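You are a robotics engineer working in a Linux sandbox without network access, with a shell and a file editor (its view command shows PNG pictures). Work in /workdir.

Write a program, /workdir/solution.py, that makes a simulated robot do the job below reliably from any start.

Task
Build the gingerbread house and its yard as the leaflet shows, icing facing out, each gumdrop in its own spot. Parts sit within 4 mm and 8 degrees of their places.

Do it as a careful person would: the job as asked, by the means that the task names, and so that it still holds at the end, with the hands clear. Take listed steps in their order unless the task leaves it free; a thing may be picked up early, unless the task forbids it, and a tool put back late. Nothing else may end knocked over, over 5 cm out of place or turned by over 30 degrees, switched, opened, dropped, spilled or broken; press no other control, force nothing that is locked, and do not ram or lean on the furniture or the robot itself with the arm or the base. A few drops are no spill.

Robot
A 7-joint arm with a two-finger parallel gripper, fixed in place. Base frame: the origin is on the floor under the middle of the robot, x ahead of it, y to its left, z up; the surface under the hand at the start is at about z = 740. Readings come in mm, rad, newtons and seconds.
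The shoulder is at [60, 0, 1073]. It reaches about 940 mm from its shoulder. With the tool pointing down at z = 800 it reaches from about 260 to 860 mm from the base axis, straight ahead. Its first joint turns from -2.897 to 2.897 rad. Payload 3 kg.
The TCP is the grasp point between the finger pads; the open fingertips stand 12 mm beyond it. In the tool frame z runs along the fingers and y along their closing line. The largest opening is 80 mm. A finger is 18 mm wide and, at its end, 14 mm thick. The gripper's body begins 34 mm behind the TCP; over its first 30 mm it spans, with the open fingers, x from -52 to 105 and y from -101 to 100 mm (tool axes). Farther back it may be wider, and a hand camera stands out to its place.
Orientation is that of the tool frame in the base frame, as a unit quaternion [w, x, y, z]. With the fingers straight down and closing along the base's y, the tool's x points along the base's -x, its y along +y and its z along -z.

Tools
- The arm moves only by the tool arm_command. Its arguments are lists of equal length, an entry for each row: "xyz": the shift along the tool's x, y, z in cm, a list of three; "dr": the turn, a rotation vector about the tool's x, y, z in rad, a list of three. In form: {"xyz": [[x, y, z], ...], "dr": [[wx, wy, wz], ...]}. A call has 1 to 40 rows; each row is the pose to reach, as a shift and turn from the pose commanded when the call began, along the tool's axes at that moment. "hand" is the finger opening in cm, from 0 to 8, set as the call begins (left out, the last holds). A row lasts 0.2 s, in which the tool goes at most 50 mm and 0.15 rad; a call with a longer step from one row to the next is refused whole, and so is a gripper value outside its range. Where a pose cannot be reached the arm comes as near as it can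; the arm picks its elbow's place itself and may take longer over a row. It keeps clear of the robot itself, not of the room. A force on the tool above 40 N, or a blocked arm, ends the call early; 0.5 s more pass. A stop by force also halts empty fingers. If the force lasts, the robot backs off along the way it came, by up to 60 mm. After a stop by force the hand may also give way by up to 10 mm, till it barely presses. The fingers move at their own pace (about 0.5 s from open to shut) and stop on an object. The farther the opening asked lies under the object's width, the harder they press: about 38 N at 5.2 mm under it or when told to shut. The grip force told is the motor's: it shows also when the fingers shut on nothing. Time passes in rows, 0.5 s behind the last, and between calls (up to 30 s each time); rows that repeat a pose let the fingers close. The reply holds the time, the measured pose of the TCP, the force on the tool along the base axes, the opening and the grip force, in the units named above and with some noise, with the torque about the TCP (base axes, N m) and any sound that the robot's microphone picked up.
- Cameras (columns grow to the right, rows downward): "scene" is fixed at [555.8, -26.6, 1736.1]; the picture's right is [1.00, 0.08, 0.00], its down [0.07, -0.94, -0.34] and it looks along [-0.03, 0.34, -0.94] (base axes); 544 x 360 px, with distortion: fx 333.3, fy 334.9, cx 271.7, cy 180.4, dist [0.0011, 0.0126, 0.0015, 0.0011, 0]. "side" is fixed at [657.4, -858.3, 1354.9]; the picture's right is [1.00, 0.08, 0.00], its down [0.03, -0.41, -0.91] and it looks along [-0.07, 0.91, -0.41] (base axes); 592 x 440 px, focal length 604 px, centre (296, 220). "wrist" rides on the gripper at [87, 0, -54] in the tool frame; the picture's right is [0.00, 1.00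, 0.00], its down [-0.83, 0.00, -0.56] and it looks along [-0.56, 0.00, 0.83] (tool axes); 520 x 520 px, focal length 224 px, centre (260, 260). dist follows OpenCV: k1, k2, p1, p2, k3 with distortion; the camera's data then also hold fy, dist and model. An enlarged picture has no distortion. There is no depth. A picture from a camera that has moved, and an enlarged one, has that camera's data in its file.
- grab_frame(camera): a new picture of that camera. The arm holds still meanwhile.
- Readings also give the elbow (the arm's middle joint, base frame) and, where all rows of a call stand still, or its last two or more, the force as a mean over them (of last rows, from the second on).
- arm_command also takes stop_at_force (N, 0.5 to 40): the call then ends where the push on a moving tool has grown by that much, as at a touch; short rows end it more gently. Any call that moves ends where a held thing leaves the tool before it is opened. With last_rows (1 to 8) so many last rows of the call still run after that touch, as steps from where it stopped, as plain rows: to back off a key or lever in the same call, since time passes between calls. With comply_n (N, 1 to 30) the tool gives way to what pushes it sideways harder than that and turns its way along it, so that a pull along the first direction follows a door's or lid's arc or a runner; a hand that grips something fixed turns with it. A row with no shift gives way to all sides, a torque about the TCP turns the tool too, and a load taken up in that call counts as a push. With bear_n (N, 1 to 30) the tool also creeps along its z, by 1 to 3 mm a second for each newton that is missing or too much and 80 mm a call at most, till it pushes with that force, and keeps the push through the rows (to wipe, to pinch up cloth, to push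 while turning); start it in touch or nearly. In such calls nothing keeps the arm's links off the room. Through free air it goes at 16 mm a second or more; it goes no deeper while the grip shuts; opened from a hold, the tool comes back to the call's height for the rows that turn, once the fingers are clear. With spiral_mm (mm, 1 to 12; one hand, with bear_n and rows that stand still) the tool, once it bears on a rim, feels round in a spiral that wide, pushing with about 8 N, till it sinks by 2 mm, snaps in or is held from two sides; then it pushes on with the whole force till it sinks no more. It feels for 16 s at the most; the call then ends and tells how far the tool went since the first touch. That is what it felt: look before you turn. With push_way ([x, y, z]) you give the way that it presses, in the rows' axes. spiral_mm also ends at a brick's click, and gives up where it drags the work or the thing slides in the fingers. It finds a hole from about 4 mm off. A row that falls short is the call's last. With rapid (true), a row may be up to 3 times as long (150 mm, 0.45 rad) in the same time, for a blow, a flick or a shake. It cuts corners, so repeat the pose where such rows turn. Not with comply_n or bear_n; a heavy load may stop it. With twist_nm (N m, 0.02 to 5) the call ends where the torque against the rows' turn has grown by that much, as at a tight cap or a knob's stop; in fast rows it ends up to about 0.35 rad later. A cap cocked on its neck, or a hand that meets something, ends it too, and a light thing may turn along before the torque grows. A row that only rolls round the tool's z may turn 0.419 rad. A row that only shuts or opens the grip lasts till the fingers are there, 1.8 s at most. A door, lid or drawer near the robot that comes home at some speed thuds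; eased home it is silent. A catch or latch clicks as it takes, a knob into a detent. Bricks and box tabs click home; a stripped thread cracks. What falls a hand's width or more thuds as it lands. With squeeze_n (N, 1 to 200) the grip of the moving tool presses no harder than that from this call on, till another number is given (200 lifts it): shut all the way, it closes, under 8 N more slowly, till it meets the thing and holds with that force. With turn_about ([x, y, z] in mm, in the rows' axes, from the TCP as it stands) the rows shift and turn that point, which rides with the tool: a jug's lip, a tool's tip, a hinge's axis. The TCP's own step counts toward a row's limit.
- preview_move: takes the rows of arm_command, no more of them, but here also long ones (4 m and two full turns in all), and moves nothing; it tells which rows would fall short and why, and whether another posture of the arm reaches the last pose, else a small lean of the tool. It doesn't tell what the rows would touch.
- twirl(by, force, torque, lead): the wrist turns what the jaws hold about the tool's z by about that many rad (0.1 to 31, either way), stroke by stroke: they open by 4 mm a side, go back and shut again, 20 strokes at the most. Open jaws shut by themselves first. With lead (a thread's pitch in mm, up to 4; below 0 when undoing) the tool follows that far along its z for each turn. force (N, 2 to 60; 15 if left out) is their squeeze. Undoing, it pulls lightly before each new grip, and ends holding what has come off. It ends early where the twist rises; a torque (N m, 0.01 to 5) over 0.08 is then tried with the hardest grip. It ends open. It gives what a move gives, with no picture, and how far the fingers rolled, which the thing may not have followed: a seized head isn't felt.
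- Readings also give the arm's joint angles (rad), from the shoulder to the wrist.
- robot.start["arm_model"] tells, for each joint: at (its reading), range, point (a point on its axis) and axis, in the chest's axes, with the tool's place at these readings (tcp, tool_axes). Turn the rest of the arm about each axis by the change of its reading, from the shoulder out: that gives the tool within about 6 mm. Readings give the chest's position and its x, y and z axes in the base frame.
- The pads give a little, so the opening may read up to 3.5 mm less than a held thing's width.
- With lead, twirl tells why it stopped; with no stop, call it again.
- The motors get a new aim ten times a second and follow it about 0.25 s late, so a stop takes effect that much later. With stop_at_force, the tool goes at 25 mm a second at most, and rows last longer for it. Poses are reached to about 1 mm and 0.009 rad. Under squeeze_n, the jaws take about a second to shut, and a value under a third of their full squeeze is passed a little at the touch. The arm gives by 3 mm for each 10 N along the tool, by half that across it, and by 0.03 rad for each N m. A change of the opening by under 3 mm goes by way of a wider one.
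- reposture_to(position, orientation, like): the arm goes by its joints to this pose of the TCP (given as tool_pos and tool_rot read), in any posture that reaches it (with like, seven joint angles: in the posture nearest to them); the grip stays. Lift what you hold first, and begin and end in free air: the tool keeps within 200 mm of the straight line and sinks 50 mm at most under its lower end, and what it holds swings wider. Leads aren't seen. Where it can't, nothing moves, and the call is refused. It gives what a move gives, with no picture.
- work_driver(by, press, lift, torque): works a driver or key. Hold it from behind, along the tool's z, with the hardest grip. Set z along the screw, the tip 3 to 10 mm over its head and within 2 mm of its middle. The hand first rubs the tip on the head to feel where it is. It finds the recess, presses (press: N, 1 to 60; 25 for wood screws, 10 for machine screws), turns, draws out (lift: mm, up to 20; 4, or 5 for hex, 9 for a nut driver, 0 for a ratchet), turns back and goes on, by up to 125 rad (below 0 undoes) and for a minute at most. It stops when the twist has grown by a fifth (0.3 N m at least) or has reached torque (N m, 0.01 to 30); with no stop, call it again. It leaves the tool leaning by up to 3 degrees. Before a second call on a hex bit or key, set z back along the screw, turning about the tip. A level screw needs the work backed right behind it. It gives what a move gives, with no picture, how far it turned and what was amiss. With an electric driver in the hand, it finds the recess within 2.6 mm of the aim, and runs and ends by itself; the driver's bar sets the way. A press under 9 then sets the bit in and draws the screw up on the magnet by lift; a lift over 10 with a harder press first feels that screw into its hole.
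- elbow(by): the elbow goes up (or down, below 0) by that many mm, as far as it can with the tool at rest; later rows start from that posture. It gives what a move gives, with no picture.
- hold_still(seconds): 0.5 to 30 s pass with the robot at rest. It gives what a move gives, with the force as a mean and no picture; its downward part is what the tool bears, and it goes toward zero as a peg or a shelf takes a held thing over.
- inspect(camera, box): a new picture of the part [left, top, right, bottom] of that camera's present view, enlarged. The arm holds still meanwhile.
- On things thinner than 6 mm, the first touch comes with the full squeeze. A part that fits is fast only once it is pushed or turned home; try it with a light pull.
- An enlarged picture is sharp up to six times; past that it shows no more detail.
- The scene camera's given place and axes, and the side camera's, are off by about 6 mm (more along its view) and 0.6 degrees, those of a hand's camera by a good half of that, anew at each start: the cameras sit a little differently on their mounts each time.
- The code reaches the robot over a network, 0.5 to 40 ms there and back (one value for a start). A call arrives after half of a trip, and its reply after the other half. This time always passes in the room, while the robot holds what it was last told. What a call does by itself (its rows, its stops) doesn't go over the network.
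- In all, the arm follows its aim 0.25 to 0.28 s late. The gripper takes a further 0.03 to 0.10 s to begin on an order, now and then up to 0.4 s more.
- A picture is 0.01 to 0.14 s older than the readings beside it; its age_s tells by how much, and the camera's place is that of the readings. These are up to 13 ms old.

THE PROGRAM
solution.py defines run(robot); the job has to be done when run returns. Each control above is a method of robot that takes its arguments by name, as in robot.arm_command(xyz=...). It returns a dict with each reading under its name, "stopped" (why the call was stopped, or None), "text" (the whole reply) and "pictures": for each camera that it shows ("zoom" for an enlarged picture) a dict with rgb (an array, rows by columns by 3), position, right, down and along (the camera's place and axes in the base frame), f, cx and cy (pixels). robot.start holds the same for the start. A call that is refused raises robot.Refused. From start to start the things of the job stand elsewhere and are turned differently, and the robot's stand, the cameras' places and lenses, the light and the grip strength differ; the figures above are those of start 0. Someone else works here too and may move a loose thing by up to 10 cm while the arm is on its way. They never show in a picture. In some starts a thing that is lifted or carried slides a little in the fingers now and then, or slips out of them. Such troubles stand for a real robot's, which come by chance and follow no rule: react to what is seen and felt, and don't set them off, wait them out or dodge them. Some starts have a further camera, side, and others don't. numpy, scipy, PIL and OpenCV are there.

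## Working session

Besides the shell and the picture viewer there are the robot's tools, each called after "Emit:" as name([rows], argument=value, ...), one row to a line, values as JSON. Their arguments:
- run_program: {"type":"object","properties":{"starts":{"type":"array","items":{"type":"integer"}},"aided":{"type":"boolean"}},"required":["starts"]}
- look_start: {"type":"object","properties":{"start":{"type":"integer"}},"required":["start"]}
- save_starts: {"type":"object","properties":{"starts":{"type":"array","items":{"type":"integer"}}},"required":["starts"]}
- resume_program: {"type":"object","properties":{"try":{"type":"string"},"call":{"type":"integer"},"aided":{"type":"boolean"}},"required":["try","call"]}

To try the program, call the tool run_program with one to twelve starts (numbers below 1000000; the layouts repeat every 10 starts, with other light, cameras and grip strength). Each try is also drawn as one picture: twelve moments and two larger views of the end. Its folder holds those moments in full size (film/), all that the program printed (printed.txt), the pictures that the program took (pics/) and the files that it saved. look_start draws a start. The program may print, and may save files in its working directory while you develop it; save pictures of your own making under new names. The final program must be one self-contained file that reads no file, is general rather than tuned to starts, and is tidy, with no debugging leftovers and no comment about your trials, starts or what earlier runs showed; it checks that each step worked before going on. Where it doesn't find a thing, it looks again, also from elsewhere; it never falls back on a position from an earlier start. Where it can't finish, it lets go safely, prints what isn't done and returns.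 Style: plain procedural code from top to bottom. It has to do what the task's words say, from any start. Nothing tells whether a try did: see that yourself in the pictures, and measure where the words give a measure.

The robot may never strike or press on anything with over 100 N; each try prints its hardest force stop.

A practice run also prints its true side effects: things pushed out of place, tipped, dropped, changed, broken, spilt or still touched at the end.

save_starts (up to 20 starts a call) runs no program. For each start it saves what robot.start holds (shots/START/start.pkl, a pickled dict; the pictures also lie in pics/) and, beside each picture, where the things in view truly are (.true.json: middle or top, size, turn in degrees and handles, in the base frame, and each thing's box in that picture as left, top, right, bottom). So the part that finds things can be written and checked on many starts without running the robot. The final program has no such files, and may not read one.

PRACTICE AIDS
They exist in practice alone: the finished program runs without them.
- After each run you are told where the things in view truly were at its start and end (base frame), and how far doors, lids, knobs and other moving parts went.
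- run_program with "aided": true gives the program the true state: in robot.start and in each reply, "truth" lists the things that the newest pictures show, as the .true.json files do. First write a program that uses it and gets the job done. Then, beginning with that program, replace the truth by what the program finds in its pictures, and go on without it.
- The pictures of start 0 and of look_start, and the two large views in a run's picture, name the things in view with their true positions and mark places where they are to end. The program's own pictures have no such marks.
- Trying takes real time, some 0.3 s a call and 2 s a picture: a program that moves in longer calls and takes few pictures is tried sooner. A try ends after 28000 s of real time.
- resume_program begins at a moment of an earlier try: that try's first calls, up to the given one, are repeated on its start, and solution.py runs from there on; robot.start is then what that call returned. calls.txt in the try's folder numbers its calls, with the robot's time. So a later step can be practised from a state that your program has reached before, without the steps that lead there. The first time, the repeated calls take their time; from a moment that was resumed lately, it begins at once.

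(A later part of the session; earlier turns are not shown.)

```bash
cd /workdir && cat src/3_move.py src/4_find.py
```

```text
# ---------------------------------------------------------------- moving

ROW_MM = 42
ROW_DEGREES = 7.5
UPPER_ARM, LOWER_ARM, ELBOW_OFFSET, WRIST_OFFSET, TOOL_LENGTH = 327, 393, 84, 88, 207
CRUISE = 290    # height of the tool over the table on its way from place to place
MOST_TILT = 65  # degrees that the tool may lean


def note(cell, reply):
    w, x, y, z = reply["tool_rot"]
    cell.reply = reply
    cell.tool = as_pose(np.r_[reply["tool_pos"], Rotation.from_quat([x, y, z, w]).as_rotvec()])


def as_rows(start, poses):
    steps = np.array([as_step(inv(start) @ pose) for pose in poses])
    for before, turn in zip(steps[:, 3:], steps[1:, 3:]):
        other_way = turn - 2 * np.pi * unit(turn)
        if norm(other_way - before) < norm(turn - before):
            turn[:] = other_way
    return {"xyz": (steps[:, :3] / 10).tolist(), "dr": steps[:, 3:].tolist()}


def follow(cell, poses, **options):
    """Run through poses, one for each row.  Tells whether the arm got to the end without a stop."""
    poses = [cell.tool] + poses
    for k in range(1, len(poses), 40):
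        note(cell, cell.robot.arm_command(**as_rows(poses[k - 1], poses[k:k + 40]), **options))
        if cell.reply["stopped"]:
            return False
    return True


def line(start, goal, pace=ROW_MM):
    length, angle = apart(start, goal)
    count = int(max(length / pace, angle / ROW_DEGREES)) + 1
    return [start @ as_pose(as_step(inv(start) @ goal) * k / count) for k in range(1, count + 1)]


def go(cell, goal, pace=20):
    return follow(cell, line(cell.tool, goal, pace) + [goal])


def feel(cell, goal, force=5, pace=4):
    """Go slowly and stop at a touch."""
    return follow(cell, line(cell.tool, goal, pace) + [goal], stop_at_force=force)


def set_fingers(cell, opening):
    follow(cell, [cell.tool] * 3, hand=opening / 10)


def settle(cell, goal, rider, tolerance):
    """Correct the tool's pose until a frame that rides with it is where the goal has it, above all along its y."""
    for attempt in range(8):
        miss = moved(goal, rider[:3, 3]) - moved(cell.tool, rider[:3, 3])
        along, across, _ = (miss * [1, 1, 0]) @ (goal @ rider)[:3, :3]
        askew = apart(cell.tool, goal)[1] > 0.55
        if np.hypot(0.6 * along, across) < tolerance + 0.04 * attempt and abs(miss[2]) < 1 and not askew:
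            break
        if not feel(cell, goal if askew else frame(*miss * np.where(abs(miss) > 1.5, 1, 0.7)) @ cell.tool):
            return False
    return np.hypot(along, across) < 2


def to_polar(cell, tool, spin_near=None):
    """A tool pose as bearing, radius and height from the shoulder, two leans and a spin, angles in degrees."""
    x, y, z = tool[:3, 3] - cell.shoulder
    bearing = np.degrees(np.arctan2(y, x))
    turn = (frame(yaw=-bearing) @ tool @ frame(pitch=180))[:3, :3]
    aside, outward, spin = Rotation.from_matrix(turn).as_euler("XYZ", degrees=True)
    near = cell.easy_spin if spin_near is None else spin_near
    return np.array([bearing, np.hypot(x, y), z, aside, outward, (spin - near + 180) % 360 - 180 + near])


def from_polar(cell, polar):
    bearing, radius, z, aside, outward, spin = polar
    return (frame(*cell.shoulder, yaw=bearing) @ frame(radius, 0, z, roll=aside) @ frame(pitch=outward)
            @ frame(yaw=spin, pitch=180))


def aloft(cell, polar):
    return np.array([polar[0], np.clip(polar[1], 340, 720), cell.table + CRUISE - cell.shoulder[2], 0, 0, polar[5]])


def route(cell, goals):
    """The rows of a way that rises, swings round the robot and comes down to each of the goals in turn."""
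    stops = [to_polar(cell, cell.tool, -np.degrees(cell.reply["joint angles"][6]))]
    for goal in goals:
        stops += [aloft(cell, stops[-1]), aloft(cell, to_polar(cell, goal)), to_polar(cell, goal)]
    poses = []
    for start, end in zip(stops, stops[1:]):
        swing, outward, rise, *leans, spin = end - start
        length = norm([np.radians(swing) * max(start[1], end[1]), outward, rise])
        count = int(max(length / ROW_MM, (norm(leans) + abs(swing + spin)) / ROW_DEGREES)) + 1
        poses += [from_polar(cell, polar) for polar in np.linspace(start, end, count + 1)[1:]]
    return poses


def reachable(cell, goals):
    poses = route(cell, goals)
    stride = len(poses) // 30 + 1
    kept = [pose for k, pose in enumerate(poses) if k % stride == 0 or any(np.allclose(pose, g) for g in goals)]
    return "would fall short" not in cell.robot.preview_move(**as_rows(cell.tool, kept))


def raise_elbow(cell):
    """If the elbow has swung aside, rise to cruising height and bring it back over the arm."""
    if abs(cell.reply["joint angles"][2]) > 0.7:
        polar = aloft(cell, to_polar(cell, cell.tool))
        goal = from_polar(cell, polar)
        go(cell, goal, ROW_MM)
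        with contextlib.suppress(cell.robot.Refused):
            note(cell, cell.robot.reposture_to(
                position=goal[:3, 3].tolist(),
                orientation=np.roll(Rotation.from_matrix(goal[:3, :3]).as_quat(), 1).tolist(),
                like=np.radians([polar[0], 10, 0, 115, 0, 55, -polar[5]]).tolist()))


def travel(cell, goal, **options):
    """Go to a pose over the top of everything, and by feel where the hand comes down close to things.
    Tells whether the tool got there."""
    raise_elbow(cell)
    others = solids_but(cell, carried_by(cell, "hand"))
    tight = [height for height in range(0, 100, 20) if gap(whole_hand(raised(goal, height), 40)[2:], others) < 14]
    over = raised(goal, max(tight) + 20) if tight else goal
    poses = route(cell, [over])
    if not follow(cell, poses[:-1] + line(poses[-2], over, ROW_MM / 3) + [over], **options):
        return False
    if tight and not feel(cell, goal):
        return False
    length, angle = apart(cell.tool, goal)
    return length < 15 and angle < 4


def tilt_of(tool):
    return np.degrees(np.arccos(np.clip(-tool[2, 2], -1, 1)))


def wrist_of(cell, tool):
    """The axes of the forearm at the wrist for a tool pose, with the elbow up."""
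    back, flange = -tool[:3, 2], moved(tool, (0, 0, -TOOL_LENGTH))
    wrist, left = flange, np.cross([0, 0, 1], flange - cell.shoulder)
    for _ in range(4):
        reach = wrist - cell.shoulder
        along = min((reach @ reach + UPPER_ARM ** 2 - LOWER_ARM ** 2) / (2 * norm(reach)), UPPER_ARM)
        elbow = cell.shoulder + along * unit(reach) + np.sqrt(UPPER_ARM ** 2 - along ** 2) * unit(np.cross(reach, left))
        axis = unit(elbow - wrist + ELBOW_OFFSET * unit(np.cross(wrist - elbow, left)))
        hinge = unit(np.cross(back, axis))
        hinge = hinge if hinge @ left > 0 else -hinge
        wrist = flange + WRIST_OFFSET * np.cross(back, hinge)
    return np.vstack([np.c_[axis, np.cross(hinge, axis), hinge, wrist], [0, 0, 0, 1]])


def strain(cell, tool):
    """How near a pose takes the arm to the ends of its reach, to a straight wrist and to the ends of its turn."""
    wrist = wrist_of(cell, tool)
    stretch, hand = norm(wrist[:3, 3] - cell.shoulder), inv(wrist) @ tool
    bend = np.degrees(np.arctan2(-hand[1, 2], -hand[0, 2]))
    spin = (np.degrees(np.arctan2(-hand[2, 0], hand[2, 1])) - cell.easy_spin + 180) % 360 - 180
    if stretch > 718:
        return np.inf
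    excess = [(stretch - 660) / 20, (300 - stretch) / 20, (20 - bend) / 16, (abs(spin) - 130) / 15]
    return norm(np.maximum(0, excess)) ** 2


# ---------------------------------------------------------------- keeping track of things

ENOUGH = 0.47   # share of a thing's edges that has to be found in a picture


def put(cell, name, carrier, pose):
    cell.things[name] = carrier, pose if carrier is None else inv(pose_of(cell, carrier)) @ pose


def members_of(cell, name):
    return [(shape_of(name), np.eye(4))] + [(shape_of(part), cell.things[part][1]) for part in carried_by(cell, name)]


def points_of(cell, name):
    return np.vstack([moved(pose_of(cell, name) @ at, shape.points) for shape, at in members_of(cell, name)])


def measure(cell, name, views, span, play=None, guess=None):
    """Fit a thing, with all that it carries, to views."""
    others = solids_but(cell, [name] + carried_by(cell, name))
    return fit(views, members_of(cell, name), pose_of(cell, name) if guess is None else guess, others, span, play)


def track(cell, name, views):
    """Update the place of a thing that stands on the table.  Tells whether it is still about where it was."""
    shape = shape_of(name)
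    pose, share = measure(cell, name, views, freedoms(5, 5, yaw=0 if shape.turned else 200 / shape.high[0]))
    if share > ENOUGH:
        put(cell, name, None, pose)
    return share > ENOUGH


def viewpoint(cell, point, spin=0):
    """A pose at cruising height from which the hand camera sees a point past the fingers."""
    polar = to_polar(cell, frame(*point, pitch=180))
    polar[5] = spin
    beside = from_polar(cell, polar) @ frame(x=70)
    return from_polar(cell, aloft(cell, to_polar(cell, beside)))


def wide_views(cell, views):
    """The views given, then new ones, first from here and then from all over the table."""
    yield from list(views)
    for radius, swing in [(None, None)] + list(itertools.product((560, 340), (-35, 35, 0, -75, 75))):
        if radius:
            travel(cell, from_polar(cell, aloft(cell, [cell.ahead + swing, radius, 0, 0, 0, 0])))
        for take in (overview, look):
            views.append(take(cell))
            yield views[-1]


def confirm(cell, name, guess):
    """Look closely at a guessed place and measure the thing there.  Tells whether it is that thing."""
    put(cell, name, None, guess)
    travel(cell, viewpoint(cell, guess[:3, 3]))
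    points = points_of(cell, name)
    view = look(cell, np.vstack([points + shift for shift in ring(50, 50, 0)]))
    others = solids_but(cell, [name] + carried_by(cell, name))
    score, guess = next(guesses(view, name, guess[:3, 3], 12 * PATTERNS[name][1], others))
    shape = shape_of(name)
    span = freedoms(9, 9, yaw=0 if shape.turned else np.clip(400 / shape.high[0], 5, 25))
    play = span + freedoms(z=5, roll=1, pitch=1) * (name == "leaflet" or not cell.calibrated)
    flips = (0, 180) if name in STANDS else (0, 60, 120) if name == "chimney" else (0,)
    pose, share = max((measure(cell, name, [view], span, play, guess @ frame(yaw=flip)) for flip in flips),
                      key=lambda result: result[1])
    put(cell, name, None, pose)
    return score > PATTERNS[name][0] - 0.15 and share > ENOUGH


def seek(cell, name, views):
    """Find a thing anywhere on the table."""
    level = cell.table + (PLATE if name in STANDS else 0)
    for view in wide_views(cell, views):
        for score, guess in guesses(view, name, (0, 0, level), 1100, solids_but(cell, [name] + carried_by(cell, name))):
            if score > PATTERNS[name][0] and confirm(cell, name, guess):
                return
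    raise RuntimeError(f"the {name} was not found")


def seek_again(cell, name):
    """Find a thing that has been moved.  A half-empty rack can look alike from both ends, so a rack is taken
    to have turned the shorter way."""
    before = pose_of(cell, name)
    if not confirm(cell, name, before):
        seek(cell, name, [])
    if name in RACKS and apart(before, pose_of(cell, name))[1] > 90:
        put(cell, name, None, pose_of(cell, name) @ frame(yaw=180))


def calibrate(cell):
    """Measure the hand camera's mount and the table's height from views of the board from all round."""
    board, tools, views = upright(pose_of(cell, "board")), [], []
    for spin, lean, away in ((-90, 10, 290), (-20, -40, 260), (45, 5, 300), (110, -40, 280), (180, 0, 270)):
        polar = to_polar(cell, board @ frame(pitch=180))
        polar[5] = spin
        tool = from_polar(cell, polar) @ frame(pitch=-lean)
        go(cell, tool @ frame(*-moved(cell.mount, (0, -0.15 * away, away))), ROW_MM)
        follow(cell, [cell.tool] * 2)
        tools.append(cell.tool)
        views.append(look(cell, points_of(cell, "board")))
    points = SHAPES["board"].points
    for span in (freedoms(12, 12, yaw=2), freedoms()):
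        fits = [measure(cell, "board", [view], span, freedoms(5, 5, 5, 1, 1, 1)) for view in views]
        seen = [(view, tool, project(view, moved(pose, points)))
                for view, tool, (pose, share) in zip(views, tools, fits) if share > ENOUGH]
        if len(seen) < 4:
            raise RuntimeError("the board could not be measured")

        def misfit(values):
            put(cell, "board", None, board @ frame(*values[6:]))
            for view, tool in zip(views, tools):
                view.pose = tool @ cell.mount @ frame(*values[:6])
            return np.ravel([project(view, points_of(cell, "board")) - pixels for view, _, pixels in seen])

        best = least_squares(misfit, np.zeros(10), loss="soft_l1", f_scale=0.5).x
        misfit(best)
    cell.mount = cell.mount @ frame(*best[:6])
    cell.table = pose_of(cell, "board")[2, 3] - PLATE
    cell.calibrated = True


def survey(cell):
    views = []
    seek(cell, "board", views)
    calibrate(cell)
    for rack in RACKS:
        cell.things.update({name: (rack, at) for name, (_, holder, at, _) in PARTS.items() if holder == rack})
        seek(cell, rack, views)
    for name in ["leaflet"] + [name for name in PARTS if name not in cell.things]:
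        seek(cell, name, views)
```

```bash
cd /workdir && cat src/4_stray.py
```

```text
# ---------------------------------------------------------------- finding a part that has fallen

ICED = "gable", "wall", "door", "roof"
NEARBY = 130    # how far round a point a part is sought at a time


def views_round(cell, point, reach):
    views = []
    for spin in (-90, 0, 90, 180):
        travel(cell, viewpoint(cell, point, spin), hand=4)
        views.append(look(cell, point + ring(2 * reach, 2 * reach, 0)))
    return views


def track_surroundings(cell, point, views):
    """Update the stands near a point, and the parts in the racks, which a falling part can tip in their slots."""
    for stand in STANDS:
        if norm(pose_of(cell, stand)[:3, 3] - point) < 1.2 * NEARBY and not track(cell, stand, views):
            seek_again(cell, stand)
    for name, (_, rack, slot, _) in PARTS.items():
        if rack and name in carried_by(cell, rack) and name not in cell.strays:
            upright_pose = pose_of(cell, rack) @ slot
            if norm(upright_pose[:3, 3] - point) < NEARBY:
                pose, share = measure(cell, name, views, freedoms(y=1.5, roll=9), guess=upright_pose)
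                put(cell, name, rack, pose if share > ENOUGH and apart(pose, upright_pose)[1] > 2 else upright_pose)


def foreground(cell, name, view):
    """How likely each pixel is to show a lost part: it is no bare table or stand, not the leaflet, hardly another
    known thing, and no part of what reaches out of the picture, as the floor does."""
    bare, known = likeness(view, "table"), covered_by(view, solids_but(cell, [name, *STANDS]) + view.hand)
    for stand in STANDS:
        top = covered_by(view, [(SHAPES[stand], pose_of(cell, stand) @ np.diag([1, 1, 0, 1]))])
        known |= covered_by(view, [(SHAPES[stand], pose_of(cell, stand))]) & ~top
        bare[top] = likeness(view, "snow" if stand == "board" else "wood")[top]
    odd = np.maximum(1 - bare, likeness(view, "cream")) if kind_of(name) == "fence" else 1 - bare
    odd = ndimage.grey_opening(ndimage.grey_closing(odd, 3), 5)
    blobs = ndimage.label(ndimage.binary_opening((odd > 0.8) & ~known, iterations=6))[0]
    outer = np.isin(blobs, np.r_[blobs[8], blobs[-9], blobs[:, 8], blobs[:, -9]]) & (blobs > 0)
    odd[outer | covered_by(view, [(SHAPES["leaflet"], pose_of(cell, "leaflet"))])] = 0
    return cv2.GaussianBlur(np.where(known, 0.6 * odd, odd), (0, 0), 2)


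def silhouette_fits(cell, name, views, point):
    """Scores and poses round a point at which a part matches the foreground of all views, by a random descent."""
    masks, shape = [foreground(cell, name, view) for view in views], shape_of(name)
    random, middle, count = np.random.default_rng(0), (shape.low + shape.high) / 2, 600
    cloud = random.uniform(shape.low - 8, shape.high + 8, (4000, 3)) * [1, shape.turned, 1]
    depth = distance(shape, cloud)
    inner, outer = cloud[abs(depth + 2) < 1][:60] - middle, cloud[abs(depth - 6) < 2][:60] - middle

    def filled(places):
        return np.mean([sample(mask, project(view, places), 0.3) for mask, view in zip(masks, views)], axis=(0, 2))

    places = random.uniform((-NEARBY, -NEARBY, 0), (NEARBY, NEARBY, 60), (30000, 3)) + [*point[:2], cell.table]
    places = places[np.argsort(-filled(places[:, None] + 0.3 * inner[:10]))[:count]]
    turns, scores = Rotation.random(count, random).as_matrix(), np.full(count, -9.0)
    for stride in np.geomspace(30, 1, 400):
        steps = random.normal(0, stride, (count, 6)) * (random.random((count, 6)) < 0.4)
        new_places = places + steps[:, :3] / 2
        new_turns = Rotation.from_rotvec(steps[:, 3:] / norm(shape.high - shape.low)).as_matrix() @ turns
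        body, halo = (points @ new_turns.transpose(0, 2, 1) + new_places[:, None] for points in (inner, outer))
        unsupported = abs(body[..., 2].min(1) - cell.table - 11) - 9
        new_scores = filled(body) - 0.6 * filled(halo) - 0.02 * unsupported.clip(0)
        better = new_scores > scores
        places[better], turns[better], scores[better] = new_places[better], new_turns[better], new_scores[better]
    while scores.max() > 0.25:
        best = scores.argmax()
        pose = as_pose(np.r_[places[best], Rotation.from_matrix(turns[best]).as_rotvec()])
        for flip in (0, 180):
            yield scores[best], pose @ frame(pitch=flip) @ frame(*-middle)
        scores[(norm(places - places[best], axis=1) < 10) & (abs(turns[:, :, 2] @ pose[:3, 2]) > 0.95)] = 0


def icing_vote(name, pose, views):
    """Above 0 if the views show white lines on a cookie's front or none on its back, else below."""
    shape, vote = shape_of(name), 0
    face = np.random.default_rng(0).uniform(shape.low, shape.high, (1500, 3)) * [1, 0, 1]
    face = moved(pose, face[distance(shape, face) < -2])
    for view in views:
        facing = unit(face[0] - view.pose[:3, 3]) @ pose[:3, 1]
        lines = view.rgb[..., 2] / (ndimage.grey_opening(view.rgb[..., 2], 11) + 4)
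        white = sample(lines, project(view, face - 4 * np.sign(facing) * pose[:3, 1])[None]) > 1.4
        vote += facing ** 3 * np.clip(white.mean() / 0.05 - 1, -1, 1)
    return vote


def cap_vote(pose, views):
    """Above 0 if the chimney looks redder round its feet than round its top, where the white cap belongs."""
    vote = 0
    for view, (z, sign) in itertools.product(views, ((2.5, 1), (CHIMNEY - 2.5, -1))):
        points = moved(pose, np.vstack([grid((-13, 13), (-10.8, 10.8), z), grid((-15.8, 15.8), (-5, 5), z)]))
        shown = ~hidden(points, view.pose[:3, 3], [(SHAPES["chimney"], pose)])
        red, green, _ = np.log(sample(view.rgb, project(view, points)[None])[0] + 4).T
        vote += sign * (red - green - 0.5) @ shown
    return vote


def fit_freely(cell, name, views, guess):
    shape = shape_of(name)
    middle = frame(*(shape.points.min(0) + shape.points.max(0)) / 2)
    pose, others, turn = guess @ middle, solids_but(cell, [name]), 250 / norm(shape.high - shape.low)
    spin = 0 if shape.turned else turn
    for span in 2 * [freedoms(3, 3, 3), freedoms(0, 0, 0, 2 * turn, 2 * turn, 2 * spin), freedoms(2, 2, 2)]:
        pose, share = fit(views, [(shape, inv(middle))], pose, others, span, freedoms(3, 3, 3, turn, turn, spin))
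    return pose @ inv(middle), share


def overlap(cell, name, pose):
    """The share of a part at a pose that would lie inside another thing.  On edge, it may stand in a slot."""
    shape = shape_of(name)
    core = moved(pose, shape.points * [0.5 if shape.turned else 0.9, 0, 0.9] + [0, 0, 0.1 * shape.points[:, 2].mean()])
    on_edge = abs(pose[2, 2]) > 0.9 if shape.turned else abs(pose[2, 1]) < 0.4
    if on_edge and core[:, 2].min() > cell.table + PLATE - TAB - 2:
        core = core[core[:, 2] > min(cell.table + PLATE, np.median(core[:, 2]))]
    return max(np.mean(distance(other, moved(inv(at @ other.at), core)) < -1) for other, at in solids_but(cell, [name]))


def in_sight(cell, name, pose, views):
    """The share of a part at a pose that the views would show."""
    points, shown = moved(pose, shape_of(name).points), []
    for view in views:
        framed = (abs(project(view, points) / view.rgb.shape[1::-1] - 0.5) < 0.5).all(1)
        shown.append(framed & ~hidden(points, view.pose[:3, 3], view.hand + solids_but(cell, [name, *STANDS])))
    return np.mean(shown)


def at_rest(cell, name, pose):
    """A pose that is nearly flat or upright, made exactly so and set on the table or stand that it nearly touches."""
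    points, up = shape_of(name).points, pose[:3, :3] @ nearest_axis(pose[2, :3])
    if up[2] < 0.998:
        return pose
    middle = frame(*moved(pose, points).mean(0))
    pose = middle @ as_pose(np.r_[0, 0, 0, np.cross(up, [0, 0, 1])]) @ inv(middle) @ pose
    over = (moved(pose, points)[:, 2].min() - cell.table + PLATE / 2) % PLATE - PLATE / 2
    return raised(pose, -over) if abs(over) < 2 else pose


def locate(cell, name, views, point, likely):
    """The pose of a lost part in views round a point, or None.  Of poses that look alike, the one turned least
    from the first of the likely poses is taken, unless the icing or the cap says otherwise."""
    found = (pair for pair in silhouette_fits(cell, name, views, point) if overlap(cell, name, pair[1]) < 0.4)
    best, merit = None, 0
    for score, guess in list(itertools.islice(found, 16)) + [(0.5, pose) for pose in likely]:
        pose, share = fit_freely(cell, name, views, guess)
        if (share + max(score, 0.6) > 1.15 and score + share > merit and overlap(cell, name, pose) < 0.15
                and in_sight(cell, name, pose, views) > 0.4):
            best, merit = pose, score + share
    if best is None:
        return None
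    if shape_of(name).turned:
        return best @ frame(yaw=np.degrees(np.arctan2(-best[2, 0], best[2, 1])))
    if name == "chimney" and cap_vote(best, views) < 0:
        best = best @ frame(z=CHIMNEY, pitch=180)
    alike = [best, best @ frame(z=ROOF, pitch=180)] if kind_of(name) == "roof" else [best]
    alike += [pose @ frame(yaw=180) for pose in alike]
    best = min(alike, key=lambda pose: apart(pose, likely[0])[1])
    return best @ frame(yaw=180) if kind_of(name) in ICED and icing_vote(name, best, views) < -0.7 else best


def misplacement(name, pose, place):
    """How far a part at a pose stands out of the room that it would fill at a place."""
    return distance(shape_of(name), moved(inv(place) @ pose, shape_of(name).points)).max()


def find_stray(cell, name):
    """Find a part that is not where it should be, first there and then farther off.  Tells whether it turns out
    to sit in its place on the board."""
    _, rack, slot, place = PARTS[name]
    last = pose_of(cell, name)
    del cell.things[name]
    cell.strays.discard(name)
    for x, y in [(0, 0)] + arc(0, 0, 1.7 * NEARBY, 0, 315, 8):
        point = np.array([last[0, 3] + x, last[1, 3] + y, cell.table + PLATE])
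        views = views_round(cell, point, NEARBY)
        track_surroundings(cell, point, views)
        pose = locate(cell, name, views, point, [last] + ([pose_of(cell, rack) @ slot] if rack else []))
        if pose is not None:
            break
    else:
        raise RuntimeError(f"the {name} is lost")
    pose = at_rest(cell, name, pose)
    in_place = misplacement(name, pose, pose_of(cell, "board") @ place) < 2.5
    if in_place:
        cell.things[name] = "board", place
    elif rack and max(apart(pose, pose_of(cell, rack) @ slot)) < 2:
        cell.things[name] = rack, slot
    else:
        put(cell, name, None, pose)
        if rack or pose[2, 2] < 0.999:
            cell.strays.add(name)
    return in_place
```

```bash
cd /workdir && cat src/5_build.py
```

```text
# ---------------------------------------------------------------- choosing a grip

FACES, EDGES, ANY = (0, 180), (90, 270), range(0, 360, 30)

# kind: ways to hold it, the best first, each with the grasp point, the hand's turns there and the width
HOLDS = {
    "gable": [(frame(z=80), FACES, 7)],
    "wall": [(frame(z=43), FACES, 7)],
    "door": [(frame(0, y, 20), EDGES, 30) for y in (-7, -9)],
    "gumdrop": [(frame(z=z), ANY, 18.5) for z in (19.5, 21.5)],
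    "roof": [(frame(z=ROOF - depth), FACES, 7) for depth in (16, 4)],
    "chimney": [(frame(z=32), FACES, 22), (frame(z=30), EDGES, 32)],
    "forked tree": [(frame(z=48), FACES, 7)],
    "pointed tree": [(frame(x, 0, z), FACES, 7) for x, z in ((0, 78), (0, 80), (5, 80), (-5, 80))],
    "stick": [(frame(z=38), ANY, 10)],
    "fence": [(frame(z=19), FACES, 7), (frame(z=17), EDGES, 60)],
}
# kind: further ways to hold it when it has fallen
STRAY_HOLDS = {
    "gable": [(frame(z=92), FACES, 7)],
    "wall": [(frame(x, 0, 45), FACES, 7) for x in (32, -32)],
    "door": [(frame(z=34), FACES, 7)],
    "gumdrop": [(frame(z=11), EDGES, 18.5)],
    "roof": [(frame(x, 0, ROOF - 4), FACES, 7) for x in (52, -52)],
    "stick": [(frame(z=z), EDGES, 10) for z in (2, 20)],
}
# kind: lines (x, z, x, z) across its outline along which it can be pinched when it lies flat, also mirrored
PINCHES = {
    "gable": [(-30, -11, 30, -11), (67.8, 46.2, 63.2, 50.8)],
    "wall": [(-26, -11, 26, -11), (0, -TAB, 0, 53.6), (15, -TAB, 15, 53.6)],
    "door": [(-14.7, 23, 14.7, 23), (-14.7, 5, 14.7, 5), (0, -TAB, 0, 42.5), (14.7, 0, -6.9, 40.8)],
    "forked tree": [(-23.8, 36.5, 23.8, 36.5), (-18, -11, 18, -11), (0, -TAB, 0, 63.5), (29.7, 0, -23.8, 35.9)],
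    "pointed tree": [(-23.8, 36.5, 23.8, 36.5), (-14.8, 64, 14.8, 64), (-29.7, 1, 29.7, 1), (29.7, 0, -23.8, 35.9),
                     (23.8, 35.9, -14.8, 63.5)],
    "fence": [(-29.8, 5, 29.8, 5), (0, -TAB, 0, 30)],
}
# kind: the turns about its upright axis under which it looks the same
SAME = {"gumdrop": ANY, "stick": ANY, "chimney": FACES, "fence": FACES, "forked tree": FACES, "pointed tree": FACES}
# kind: the heights over its place at which it has to enter something narrow
GATES = {"gumdrop": (5,), "roof": (), "chimney": (), "pointed tree": (64, 36)}
CLEARING = frame(95, -55)   # a stretch of the board that stays empty
FLOORS = ("board", frame(75, -35)), ("house rack", frame(0, 85)), ("house rack", frame(0, -85))


def rest_for(name):
    _, rack, slot, _ = PARTS[name]
    return (rack, slot) if rack else ("board", CLEARING)


def likenesses(cell, name):
    """The turns under which a part looks the same."""
    turns = [frame(yaw=turn) for turn in SAME.get(kind_of(name), (0,))]
    if kind_of(name) == "stick" and name in cell.strays:
        turns += [turn @ frame(z=40, pitch=180) for turn in turns]
    return turns


def make_spot(carrier, at, after, gates, final=False, stray=False, cost=0):
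    """A spot is a part's pose on a carrier as it is let go and afterward, and the heights over that at which
    it has to enter something narrow."""
    return SimpleNamespace(carrier=carrier, at=at, after=after, gates=gates, final=final, stray=stray, cost=cost)


def final_spots(cell, name):
    """A part's place.  The second roof is let go steeper than it will lie, to leave room for a finger at the ridge."""
    kind, _, _, place = PARTS[name]
    poses = [place @ turn for turn in likenesses(cell, name)]
    if kind == "roof" and "roof" in map(kind_of, cell.done):
        poses = [place @ frame(0, 3.5, 1.5, roll=15) @ frame(y=-3.5)]
    return [make_spot("board", pose, place, GATES.get(kind, (TAB,)), final=True) for pose in poses]


def floor_spots(cell, name, posture, cost):
    """Where a part in some posture has room on the board or the house rack."""
    for (carrier, middle), yaw in itertools.product(FLOORS, range(0, 360, 45)):
        pose = middle @ frame(yaw=yaw) @ posture @ frame(z=-shape_of(name).high[2] / 2)
        way_down = [(shape_of(name), raised(pose_of(cell, carrier) @ pose, height)) for height in range(0, 80, 10)]
        if gap(way_down, solids_but(cell, [name, carrier])) > 5:
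            yield make_spot(carrier, pose, pose, (), stray=True, cost=cost)


def standing_spots(cell, name):
    """Where a part can stand to be gripped anew.  A wall that lay flat is held by its top and its tab,
    so it has to stand on its side."""
    carrier, rest = rest_for(name)
    gates, spots = (TAB,) if carrier in RACKS else (), []
    if not np.allclose(rest, cell.things[name][1]):
        spots += [make_spot(carrier, rest @ turn, rest, gates) for turn in likenesses(cell, name)]
    backward = rest @ frame(yaw=180)
    if kind_of(name) not in SAME and not np.allclose(backward, cell.things[name][1]):
        spots.append(make_spot(carrier, backward, backward, gates, stray=True, cost=6))
    if kind_of(name) == "wall" and (name in carried_by(cell, "hand") or abs(pose_of(cell, name)[2, 0]) < 0.9):
        for pitch in (90, -90):
            spots += floor_spots(cell, name, frame(z=SHAPES["wall"].high[0], pitch=pitch), 30)
    return spots


def lying_spots(cell, name):
    """Where a part can be laid flat so that the next grip can stand it up."""
    flat, spots = frame(z=shape_of(name).high[1], roll=np.copysign(90, pose_of(cell, name)[2, 1])), []
    for spot in floor_spots(cell, name, flat, 0):
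        then = SimpleNamespace(**vars(cell))
        then.things, then.strays = {**cell.things, name: (spot.carrier, spot.at)}, {name}
        onward = final_spots(then, name) + standing_spots(then, name)
        plan = next(plans_for(then, name, holds_on(then, name), onward), None)
        if plan:
            spot.cost = plan.cost
            spots.append(spot)
    return spots


def crowding(cell, name, tool, width, opening):
    """The cost of the hand's nearness to other things at a pose, and on its ways there with and without the part."""
    cost = 0
    hands = [whole_hand(backed(tool, length), opening) for length in range(0, 49, 8)]
    hands += [whole_hand(raised(tool, height), width) for height in range(4, 53, 6)]
    hands[0] += [(shape, wrist_of(cell, tool)) for shape in FOREARM]
    others = solids_but(cell, [name])
    for pieces, least, ample in ((slice(2), 0.2, 2.5), (slice(2, None), 2, 12)):
        solids = [piece for hand in hands for piece in hand[pieces]]
        lowest = min(moved(pose, shape.points)[:, 2].min() for shape, pose in solids)
        room = min(gap(solids, others), lowest - cell.table)
        if room <= least:
            return np.inf
        cost += 4 * max(0, (ample - room) / (ample - least)) ** 2
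    return cost


def effort(cell, name, tool, width, opening, known):
    """The cost of a pose of the hand.  A pose near one that has failed costs more."""
    key = opening, *tool.round(2).flat
    if key not in known:
        cost = strain(cell, tool) + 2 * sum(max(apart(tool, failed)) < 15 for failed in cell.failed)
        known[key] = cost + crowding(cell, name, tool, width, opening) if cost < 50 else np.inf
    return known[key]


def opening_for(width):
    return min(width + 14, 80)


def pinches(kind):
    for x0, z0, x1, z1 in PINCHES.get(kind, ()):
        for side in (1, -1) if x0 + x1 else (1,):
            slope = np.degrees(np.arctan2(z0 - z1, side * (x1 - x0)))
            yield frame(side * (x0 + x1) / 2, 0, (z0 + z1) / 2, pitch=slope), EDGES, np.hypot(x1 - x0, z1 - z0)


def shallow_grips(grip, up):
    """A grip drawn back until only the lower corners of the pads reach under the grasp point, with its cost."""
    slant, _, down = nearest_axis(up - up @ grip[:3, 1] * grip[:3, 1]) @ grip[:3, :3]
    for bite in (7, 4.2, 2.6) if down < -0.4 else ():
        x = (9.25 - 0.7 * bite) * np.clip(3 * slant, -1, 1)
        yield 6 - bite / 2, grip @ frame(x, 0, (9.25 * abs(slant) - x * slant - bite) / down - 12)


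def holds_on(cell, name):
    """Cost, grip and width of each way to hold a part; a grip is the tool's pose in the part's axes.  A part that
    has fallen may be held from any side, and so shallowly that the fingers clear what it lies on."""
    kind, pose, stray = kind_of(name), pose_of(cell, name), name in cell.strays
    holds, leans = HOLDS[kind], range(-50, 51, 10)
    if stray:
        holds, leans = holds + STRAY_HOLDS.get(kind, []) + list(pinches(kind)), range(-180, 180, 10)
    for rank, (point, turns, width) in enumerate(holds):
        for yaw, lean in itertools.product(turns, leans):
            full = point @ frame(yaw=yaw, pitch=lean, roll=180)
            if tilt_of(pose @ full) > MOST_TILT:
                continue
            for cost, grip in [(0, full), *(shallow_grips(full, pose[2, :3]) if stray else ())]:
                if not stray or gap(whole_hand(grip, width + 4), [(SHAPES[kind], np.eye(4))]) > 0:
                    yield cost + 3 * min(rank, 2) + (tilt_of(pose @ grip) / 25) ** 2, grip, width


def make_plan(cell, name, hold, spot, known):
    """A hold and a spot, with the tool's poses where the part is taken and let go, and the whole cost."""
    cost, grip, width = hold
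    release = min(width + (4 if kind_of(name) == "roof" else 8), 80)
    tools = [pose_of(cell, spot.carrier) @ spot.at @ grip]
    if tilt_of(tools[0]) > MOST_TILT:
        return None
    if cell.things[name][0] != "hand":
        tools.insert(0, pose_of(cell, name) @ grip)
        cost += effort(cell, name, tools[0], width, opening_for(width), known)
    if cost < np.inf:
        cost += effort(cell, name, tools[-1], width, release, known)
    if cost == np.inf:
        return None
    cost += spot.cost + abs(to_polar(cell, tools[0])[5] - to_polar(cell, tools[-1])[5]) / 500
    return SimpleNamespace(**{**vars(spot), "cost": cost}, name=name, grip=grip, width=width, release=release,
                           tools=tools, lost=False, sure=False)


def plans_for(cell, name, holds, spots):
    """The plans that leave the hand room, the best first.  They are worked out only as far as they are asked for."""
    known, ready = {}, []
    for hold, spot in sorted(itertools.product(holds, spots), key=lambda pair: pair[0][0] + pair[1].cost):
        while ready and ready[0].cost <= hold[0] + spot.cost:
            yield ready.pop(0)
        plan = make_plan(cell, name, hold, spot, known)
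        if plan:
            ready = sorted(ready + [plan], key=lambda each: each.cost)
    yield from ready


def choose(cell, name, holds, *kinds_of_spots):
    """The best plan that the arm can carry out, with the first kind of spots that has one, or None."""
    raise_elbow(cell)
    holds = list(holds)
    for spots in kinds_of_spots:
        for plan in itertools.islice(plans_for(cell, name, holds, spots(cell, name)), 40):
            if reachable(cell, plan.tools):
                return plan
    return None


# ---------------------------------------------------------------- picking

def holding(cell):
    return cell.reply["width"] > 2.5


def between_pads(change):
    """The part of a change of pose, in the tool's axes, that the flat pads leave free."""
    return as_pose(as_step(change) * [1, 0, 1, 0, 1, 0])


def grasp(cell, plan):
    """Close the fingers on a part.  Tells whether they hold it; if not, its place is measured anew."""
    name = plan.name
    stand = cell.things[name][0] or name
    if not travel(cell, backed(plan.tools[0], 60), hand=opening_for(plan.width) / 10):
        cell.failed.append(plan.tools[0])
        return False
    if name not in cell.strays and not track(cell, stand, [look(cell, points_of(cell, stand))]):
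        seek_again(cell, stand)
        return False
    goal = pose_of(cell, name) @ plan.grip
    go(cell, backed(goal, 42))
    if feel(cell, goal) or apart(cell.tool, goal)[0] < 3.5:
        settle(cell, goal, np.eye(4), 0.7)
        cell.gripped = between_pads(inv(cell.tool) @ goal) @ inv(plan.grip)
        set_fingers(cell, 0)
        if abs(cell.reply["width"] - plan.width + 1) < 2 + plan.width / 8:
            return True
        set_fingers(cell, opening_for(plan.width))
    go(cell, backed(cell.tool, 60))
    cell.failed.append(goal)
    find_stray(cell, name)
    return False


def make_room(cell, name):
    """Draw a rack a little aside, by a part that stands in it, if that lets the hand take a part to its place.
    Tells whether there was such a way."""
    for handle, way in itertools.product(("left roof", "left stick"), ((1, 0), (-1, 0), (0, -1), (0, 1))):
        rack = PARTS[handle][1]
        if cell.things[handle][0] != rack or rack in cell.drawn:
            continue
        before = pose_of(cell, rack)
        shift = frame(*30 * before[:3, :2] @ way)
        put(cell, rack, None, shift @ before)
        helps = (gap([(SHAPES[rack], shift @ before)], solids_but(cell, [rack] + carried_by(cell, rack))) > 3
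                 and choose(cell, name, holds_on(cell, name), final_spots))
        put(cell, rack, None, before)
        plan = helps and choose(cell, handle, holds_on(cell, handle), final_spots)
        if not plan:
            continue
        if grasp(cell, plan):
            cell.drawn.append(rack)
            feel(cell, shift @ cell.tool, 12, 2)
            set_fingers(cell, opening_for(plan.width))
            go(cell, raised(cell.tool, 60))
            put(cell, rack, None, shift @ before)
            seek_again(cell, rack)
        return True
    return False


def pick(cell, name):
    """Take a part from where it stands.  Returns the plan for it."""
    for _ in range(6):
        plan = choose(cell, name, holds_on(cell, name), final_spots)
        if plan is None and name not in cell.strays and make_room(cell, name):
            continue
        plan = plan or choose(cell, name, holds_on(cell, name), standing_spots, lying_spots)
        if plan is None:
            break
        if grasp(cell, plan):
            cell.things[name] = "hand", cell.gripped
            follow(cell, [raised(cell.tool, height) for height in (2, 4, 7, 10, 14, 22, 35, 50, 60, 60)])
            return plan
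    raise RuntimeError(f"the {name} could not be picked up")


def measure_held(cell, name, view):
    """Measure the part in the hand, which may have slid or turned between the pads.  It is taken to be as it was
    gripped or last seen; the larger a slide, the better it has to explain the picture.  Tells whether it was seen."""
    held, others = cell.things[name][1], solids_but(cell, [name])

    def fit_from(slide, span, play):
        return fit([view], [(shape_of(name), held)], cell.tool @ slide, others, span, play, (1, 0, 1))

    first, last = (fit_from(slide, freedoms(), freedoms(0.2, 0.3, 0.2, 0.2, 0.1, 0.3))
                   for slide in (cell.gripped @ inv(held), np.eye(4)))
    best, merit = first if first[1] > last[1] - 0.04 else last
    seen = merit > ENOUGH
    depth = int(12 - moved(held, shape_of(name).points)[:, 2].min())
    for x, z, pitch in sorted(itertools.product((-7, 0, 7), range(-7, depth + 3, 7), range(-32, 33, 8)), key=norm):
        if merit > 0.95 - 0.045 * np.sqrt(norm([x, z, pitch])):
            break
        pose, share = fit_from(frame(x, 0, z, pitch=pitch), freedoms(4, 0, 4, pitch=4.5),
                               freedoms(1, 0.3, 1, 0.2, 1, 0.3))
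        shift, turn = apart(cell.tool, pose)
        doubt = 0.045 * np.sqrt(np.hypot(shift, turn)) + 0.02 * np.clip(turn - 1, 0, 3)
        if share - doubt > merit and share > 0.6:
            best, merit, seen = pose, share - doubt, True
    if seen:
        cell.things[name] = "hand", between_pads(inv(cell.tool) @ best) @ held
    return seen


def look_at_held(cell, plan):
    """Measure the held part unless other parts hide it.  Returns the view and whether the plan still suits."""
    points = points_of(cell, plan.name)
    view = look(cell, np.vstack([points, points + 15 * cell.tool[:3, 2]]))
    parts = solids_but(cell, [plan.name] + list(STANDS))
    seen = holding(cell) and (hidden(points, view.pose[:3, 3], parts).mean() > 0.1
                              or measure_held(cell, plan.name, view))
    shift, turn = apart(np.eye(4), cell.things[plan.name][1] @ plan.grip)
    return view, seen and shift < 4 and turn < 4


# ---------------------------------------------------------------- placing

# kind: the height over its place at which it arrives, and how it is held aside on the way down past the gables
HOVER = {"door": 135, "wall": 110, "pointed tree": 100}
ASIDE = {"door": frame(y=-10), "wall": frame(yaw=18)}
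# shifts of the part that are tried in turn where it does not go in, a few at each attempt
NUDGES = [((0, 0), (0, 0), (0, 0.9), (0, -0.9)), ((0, 0), (1.5, 0), (-1.5, 0), (0, 1.7), (0, -1.7)),
          ((0, 0.5), (0, -0.5), (3, 0), (-3, 0))]


def look_at_work(cell, plan):
    """Measure the held part and what it is to be set on.  Tells whether the plan still suits them."""
    close, suits = look_at_held(cell, plan)
    plan.lost = not (track(cell, plan.carrier, [close, look(cell, points_of(cell, plan.carrier))]) or plan.sure)
    return suits and not plan.lost


def aim(cell, plan, height, offset=np.eye(4)):
    """The tool's pose with the held part at a height over its spot."""
    return raised(pose_of(cell, plan.carrier) @ plan.at @ offset, height) @ inv(cell.things[plan.name][1])


def height_left(cell, plan):
    return pose_of(cell, plan.name)[2, 3] - (pose_of(cell, plan.carrier) @ plan.at)[2, 3]


def enter(cell, plan, gate, nudge):
    """Bring the held part over a narrow opening and a little way into it."""
    if feel(cell, aim(cell, plan, gate + 5, nudge)):
        if settle(cell, aim(cell, plan, gate + 2, nudge), cell.things[plan.name][1], 0.3):
            feel(cell, raised(cell.tool, gate - 4.5 - height_left(cell, plan)), 5, 2)
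            if gate - 3 < height_left(cell, plan) < gate - 0.6:
                feel(cell, raised(cell.tool, -5), 9, 1.5)
    return height_left(cell, plan) < gate - 3


def push_home(cell, plan, force):
    """Lower the held part until it bears on something."""
    for _ in range(3):
        free = feel(cell, raised(cell.tool, -max(height_left(cell, plan), 0) - 1.5 - 0.3 * force), force, 1.5)
        if height_left(cell, plan) < 1 and (not free or cell.reply["ft_force"][2] > 2):
            return


def seat(cell, plan, nudges):
    """Work the held part into its spot by feel.  Tells whether it sits there."""
    gates = plan.gates
    feel(cell, aim(cell, plan, max(gates, default=8) + 12))
    if not look_at_work(cell, plan):
        return False
    for nudge in nudges:
        if not gates:
            settle(cell, aim(cell, plan, 5), cell.things[plan.name][1], 0.4)
        if all(enter(cell, plan, gate, frame(*nudge)) for gate in gates):
            push_home(cell, plan, 7 if gates else 2.5)
        if abs(height_left(cell, plan)) < 1.6:
            return holding(cell)
        if not look_at_work(cell, plan):
            return False
        if abs(height_left(cell, plan)) < (4 if TAB in gates else 2.5):
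            return True
        go(cell, raised(cell.tool, max(max(gates, default=0) + 6 - height_left(cell, plan), 4)), 4)
    return False


def bring_down(cell, plan, nudges):
    """Carry the held part over its spot and seat it.  Tells whether it sits there; if not, it is lifted again."""
    kind = kind_of(plan.name) if plan.final else None
    hover, aside = HOVER.get(kind, 45), ASIDE.get(kind, np.eye(4))
    going = travel(cell, aim(cell, plan, hover, aside)) and look_at_work(cell, plan)
    if going and kind in ASIDE:
        going = (settle(cell, aim(cell, plan, hover - 30, aside), cell.things[plan.name][1], 0.4)
                 and feel(cell, aim(cell, plan, 40, aside)) and feel(cell, aim(cell, plan, 40), 10))
    if going and seat(cell, plan, nudges):
        return True
    if kind in ASIDE and height_left(cell, plan) < 45:
        go(cell, raised(cell.tool, 40 - height_left(cell, plan)), 4)
        go(cell, aim(cell, plan, 40, aside), 4)
    go(cell, raised(cell.tool, max(hover - height_left(cell, plan), 0)), 6)
    return False


def set_down(cell, plan):
    """Set the held part in a spot and let it go.  Returns the plan followed, or None if the part fell.
    A part that will not go into its place is stood where it can be gripped anew."""
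    name, suits, sought = plan.name, look_at_held(cell, plan)[1], []
    for attempt in range(8):
        if not holding(cell):
            return None
        if attempt or not suits:
            order = (final_spots, standing_spots) if attempt < 4 else (standing_spots, final_spots)
            plan = choose(cell, name, [(0, inv(cell.things[name][1]), plan.width)], *order, lying_spots)
        if plan is None:
            raise RuntimeError(f"the hand has no room to set the {name} down")
        plan.sure = plan.carrier in sought
        if bring_down(cell, plan, NUDGES[attempt % len(NUDGES)]):
            break
        cell.failed.append(plan.tools[-1])
        if plan.lost:
            seek_again(cell, plan.carrier)
            sought.append(plan.carrier)
    else:
        raise RuntimeError(f"the {name} does not go in")
    set_fingers(cell, plan.release)
    cell.things[name] = plan.carrier, plan.after
    cell.strays = cell.strays | {name} if plan.stray else cell.strays - {name}
    if kind_of(name) == "roof":
        go(cell, cell.tool @ frame(z=-32), 3)
    go(cell, backed(cell.tool, 50), 10)
    return plan


def let_go(cell):
    """Lower what the hand still holds onto its resting place, let go of it at the touch, and rise."""
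    for name in carried_by(cell, "hand") if holding(cell) else ():
        carrier, rest = rest_for(name)
        goals = [pose_of(cell, carrier) @ rest @ frame(yaw=turn) @ grip
                 for grip in (inv(cell.things[name][1]), frame(pitch=180)) for turn in FACES]
        goal = next((tool for tool in goals if tilt_of(tool) <= MOST_TILT and reachable(cell, [tool])), goals[-1])
        travel(cell, raised(goal, 130))
        feel(cell, goal)
        set_fingers(cell, opening_for(cell.reply["width"]))
        go(cell, backed(cell.tool, 50), 10)
    go(cell, from_polar(cell, aloft(cell, to_polar(cell, cell.tool))))


# ---------------------------------------------------------------- the job

def stands_right(cell, name, views):
    pose, share = measure(cell, name, views, freedoms(2, 2, roll=3), freedoms(1, 1, 0.5, 2, 1, 1))
    shift, turn = apart(pose_of(cell, name), pose)
    return share > ENOUGH and shift < 4 and turn < 8


def verify(cell, name):
    """Look, if need be from several sides, whether a part stands where it was let go."""
    carrier, views = cell.things[name][0], []
    for spin in (None, 0, 90, 180, -90):
        if spin is not None:
            travel(cell, viewpoint(cell, pose_of(cell, name)[:3, 3], spin))
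        views.append(look(cell, points_of(cell, carrier)))
        if track(cell, carrier, views) and stands_right(cell, name, views):
            return True
    return False


def install(cell, name):
    """Take a part to its place, if need be by way of new grips.  If it falls or does not go in, it is measured anew."""
    for _ in range(8):
        meant = pick(cell, name)
        plan = set_down(cell, meant)
        smooth = plan and (plan.final or not meant.final) and verify(cell, name)
        in_place = plan.final if smooth else find_stray(cell, name)
        if in_place:
            cell.done.append(name)
            return
    raise RuntimeError(f"the {name} could not be set in its place")


def build_order(cell):
    """The leaflet's order.  Of the two roofs, the one nearer the robot comes first."""
    order, robot = list(PARTS), moved(inv(pose_of(cell, "board")), cell.shoulder)
    first = order.index("left roof")
    order[first:first + 2] = sorted(order[first:first + 2], key=lambda name: norm(PARTS[name][3][:3, 3] - robot))
    return order


def look_over(cell):
    """Check the finished work from all sides and put right what has shifted.  The roofs hide the walls."""
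    views = views_round(cell, pose_of(cell, "board")[:3, 3], 150)
    if not track(cell, "board", views):
        seek_again(cell, "board")
        views = views_round(cell, pose_of(cell, "board")[:3, 3], 150)
    for name in [name for name in cell.done if kind_of(name) != "wall" and not stands_right(cell, name, views)]:
        cell.done.remove(name)
        if find_stray(cell, name):
            cell.done.append(name)
        else:
            install(cell, name)


def run(robot):
    start, arm = robot.start, robot.start["arm_model"]
    cell = SimpleNamespace(robot=robot, things={}, strays=set(), done=[], drawn=[], failed=[], table=740,
                           calibrated=False, gripped=None, easy_spin=-np.degrees(np.mean(arm["range"][6])),
                           shoulder=np.add(start["chest position"], arm["point"][0] @ np.array(start["chest axes"])))
    note(cell, start)
    cell.mount = inv(cell.tool) @ camera_pose(start["pictures"]["wrist"])
    cell.ahead = to_polar(cell, cell.tool)[0]
    try:
        survey(cell)
        for name in build_order(cell):
            install(cell, name)
        look_over(cell)
    except (RuntimeError, robot.Refused) as trouble:
        with contextlib.suppress(robot.Refused):
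            let_go(cell)
        print(f"Stopped: {trouble}.  Not in place: {', '.join(name for name in PARTS if name not in cell.done)}.")
    else:
        print("The house and its yard are built.")
```

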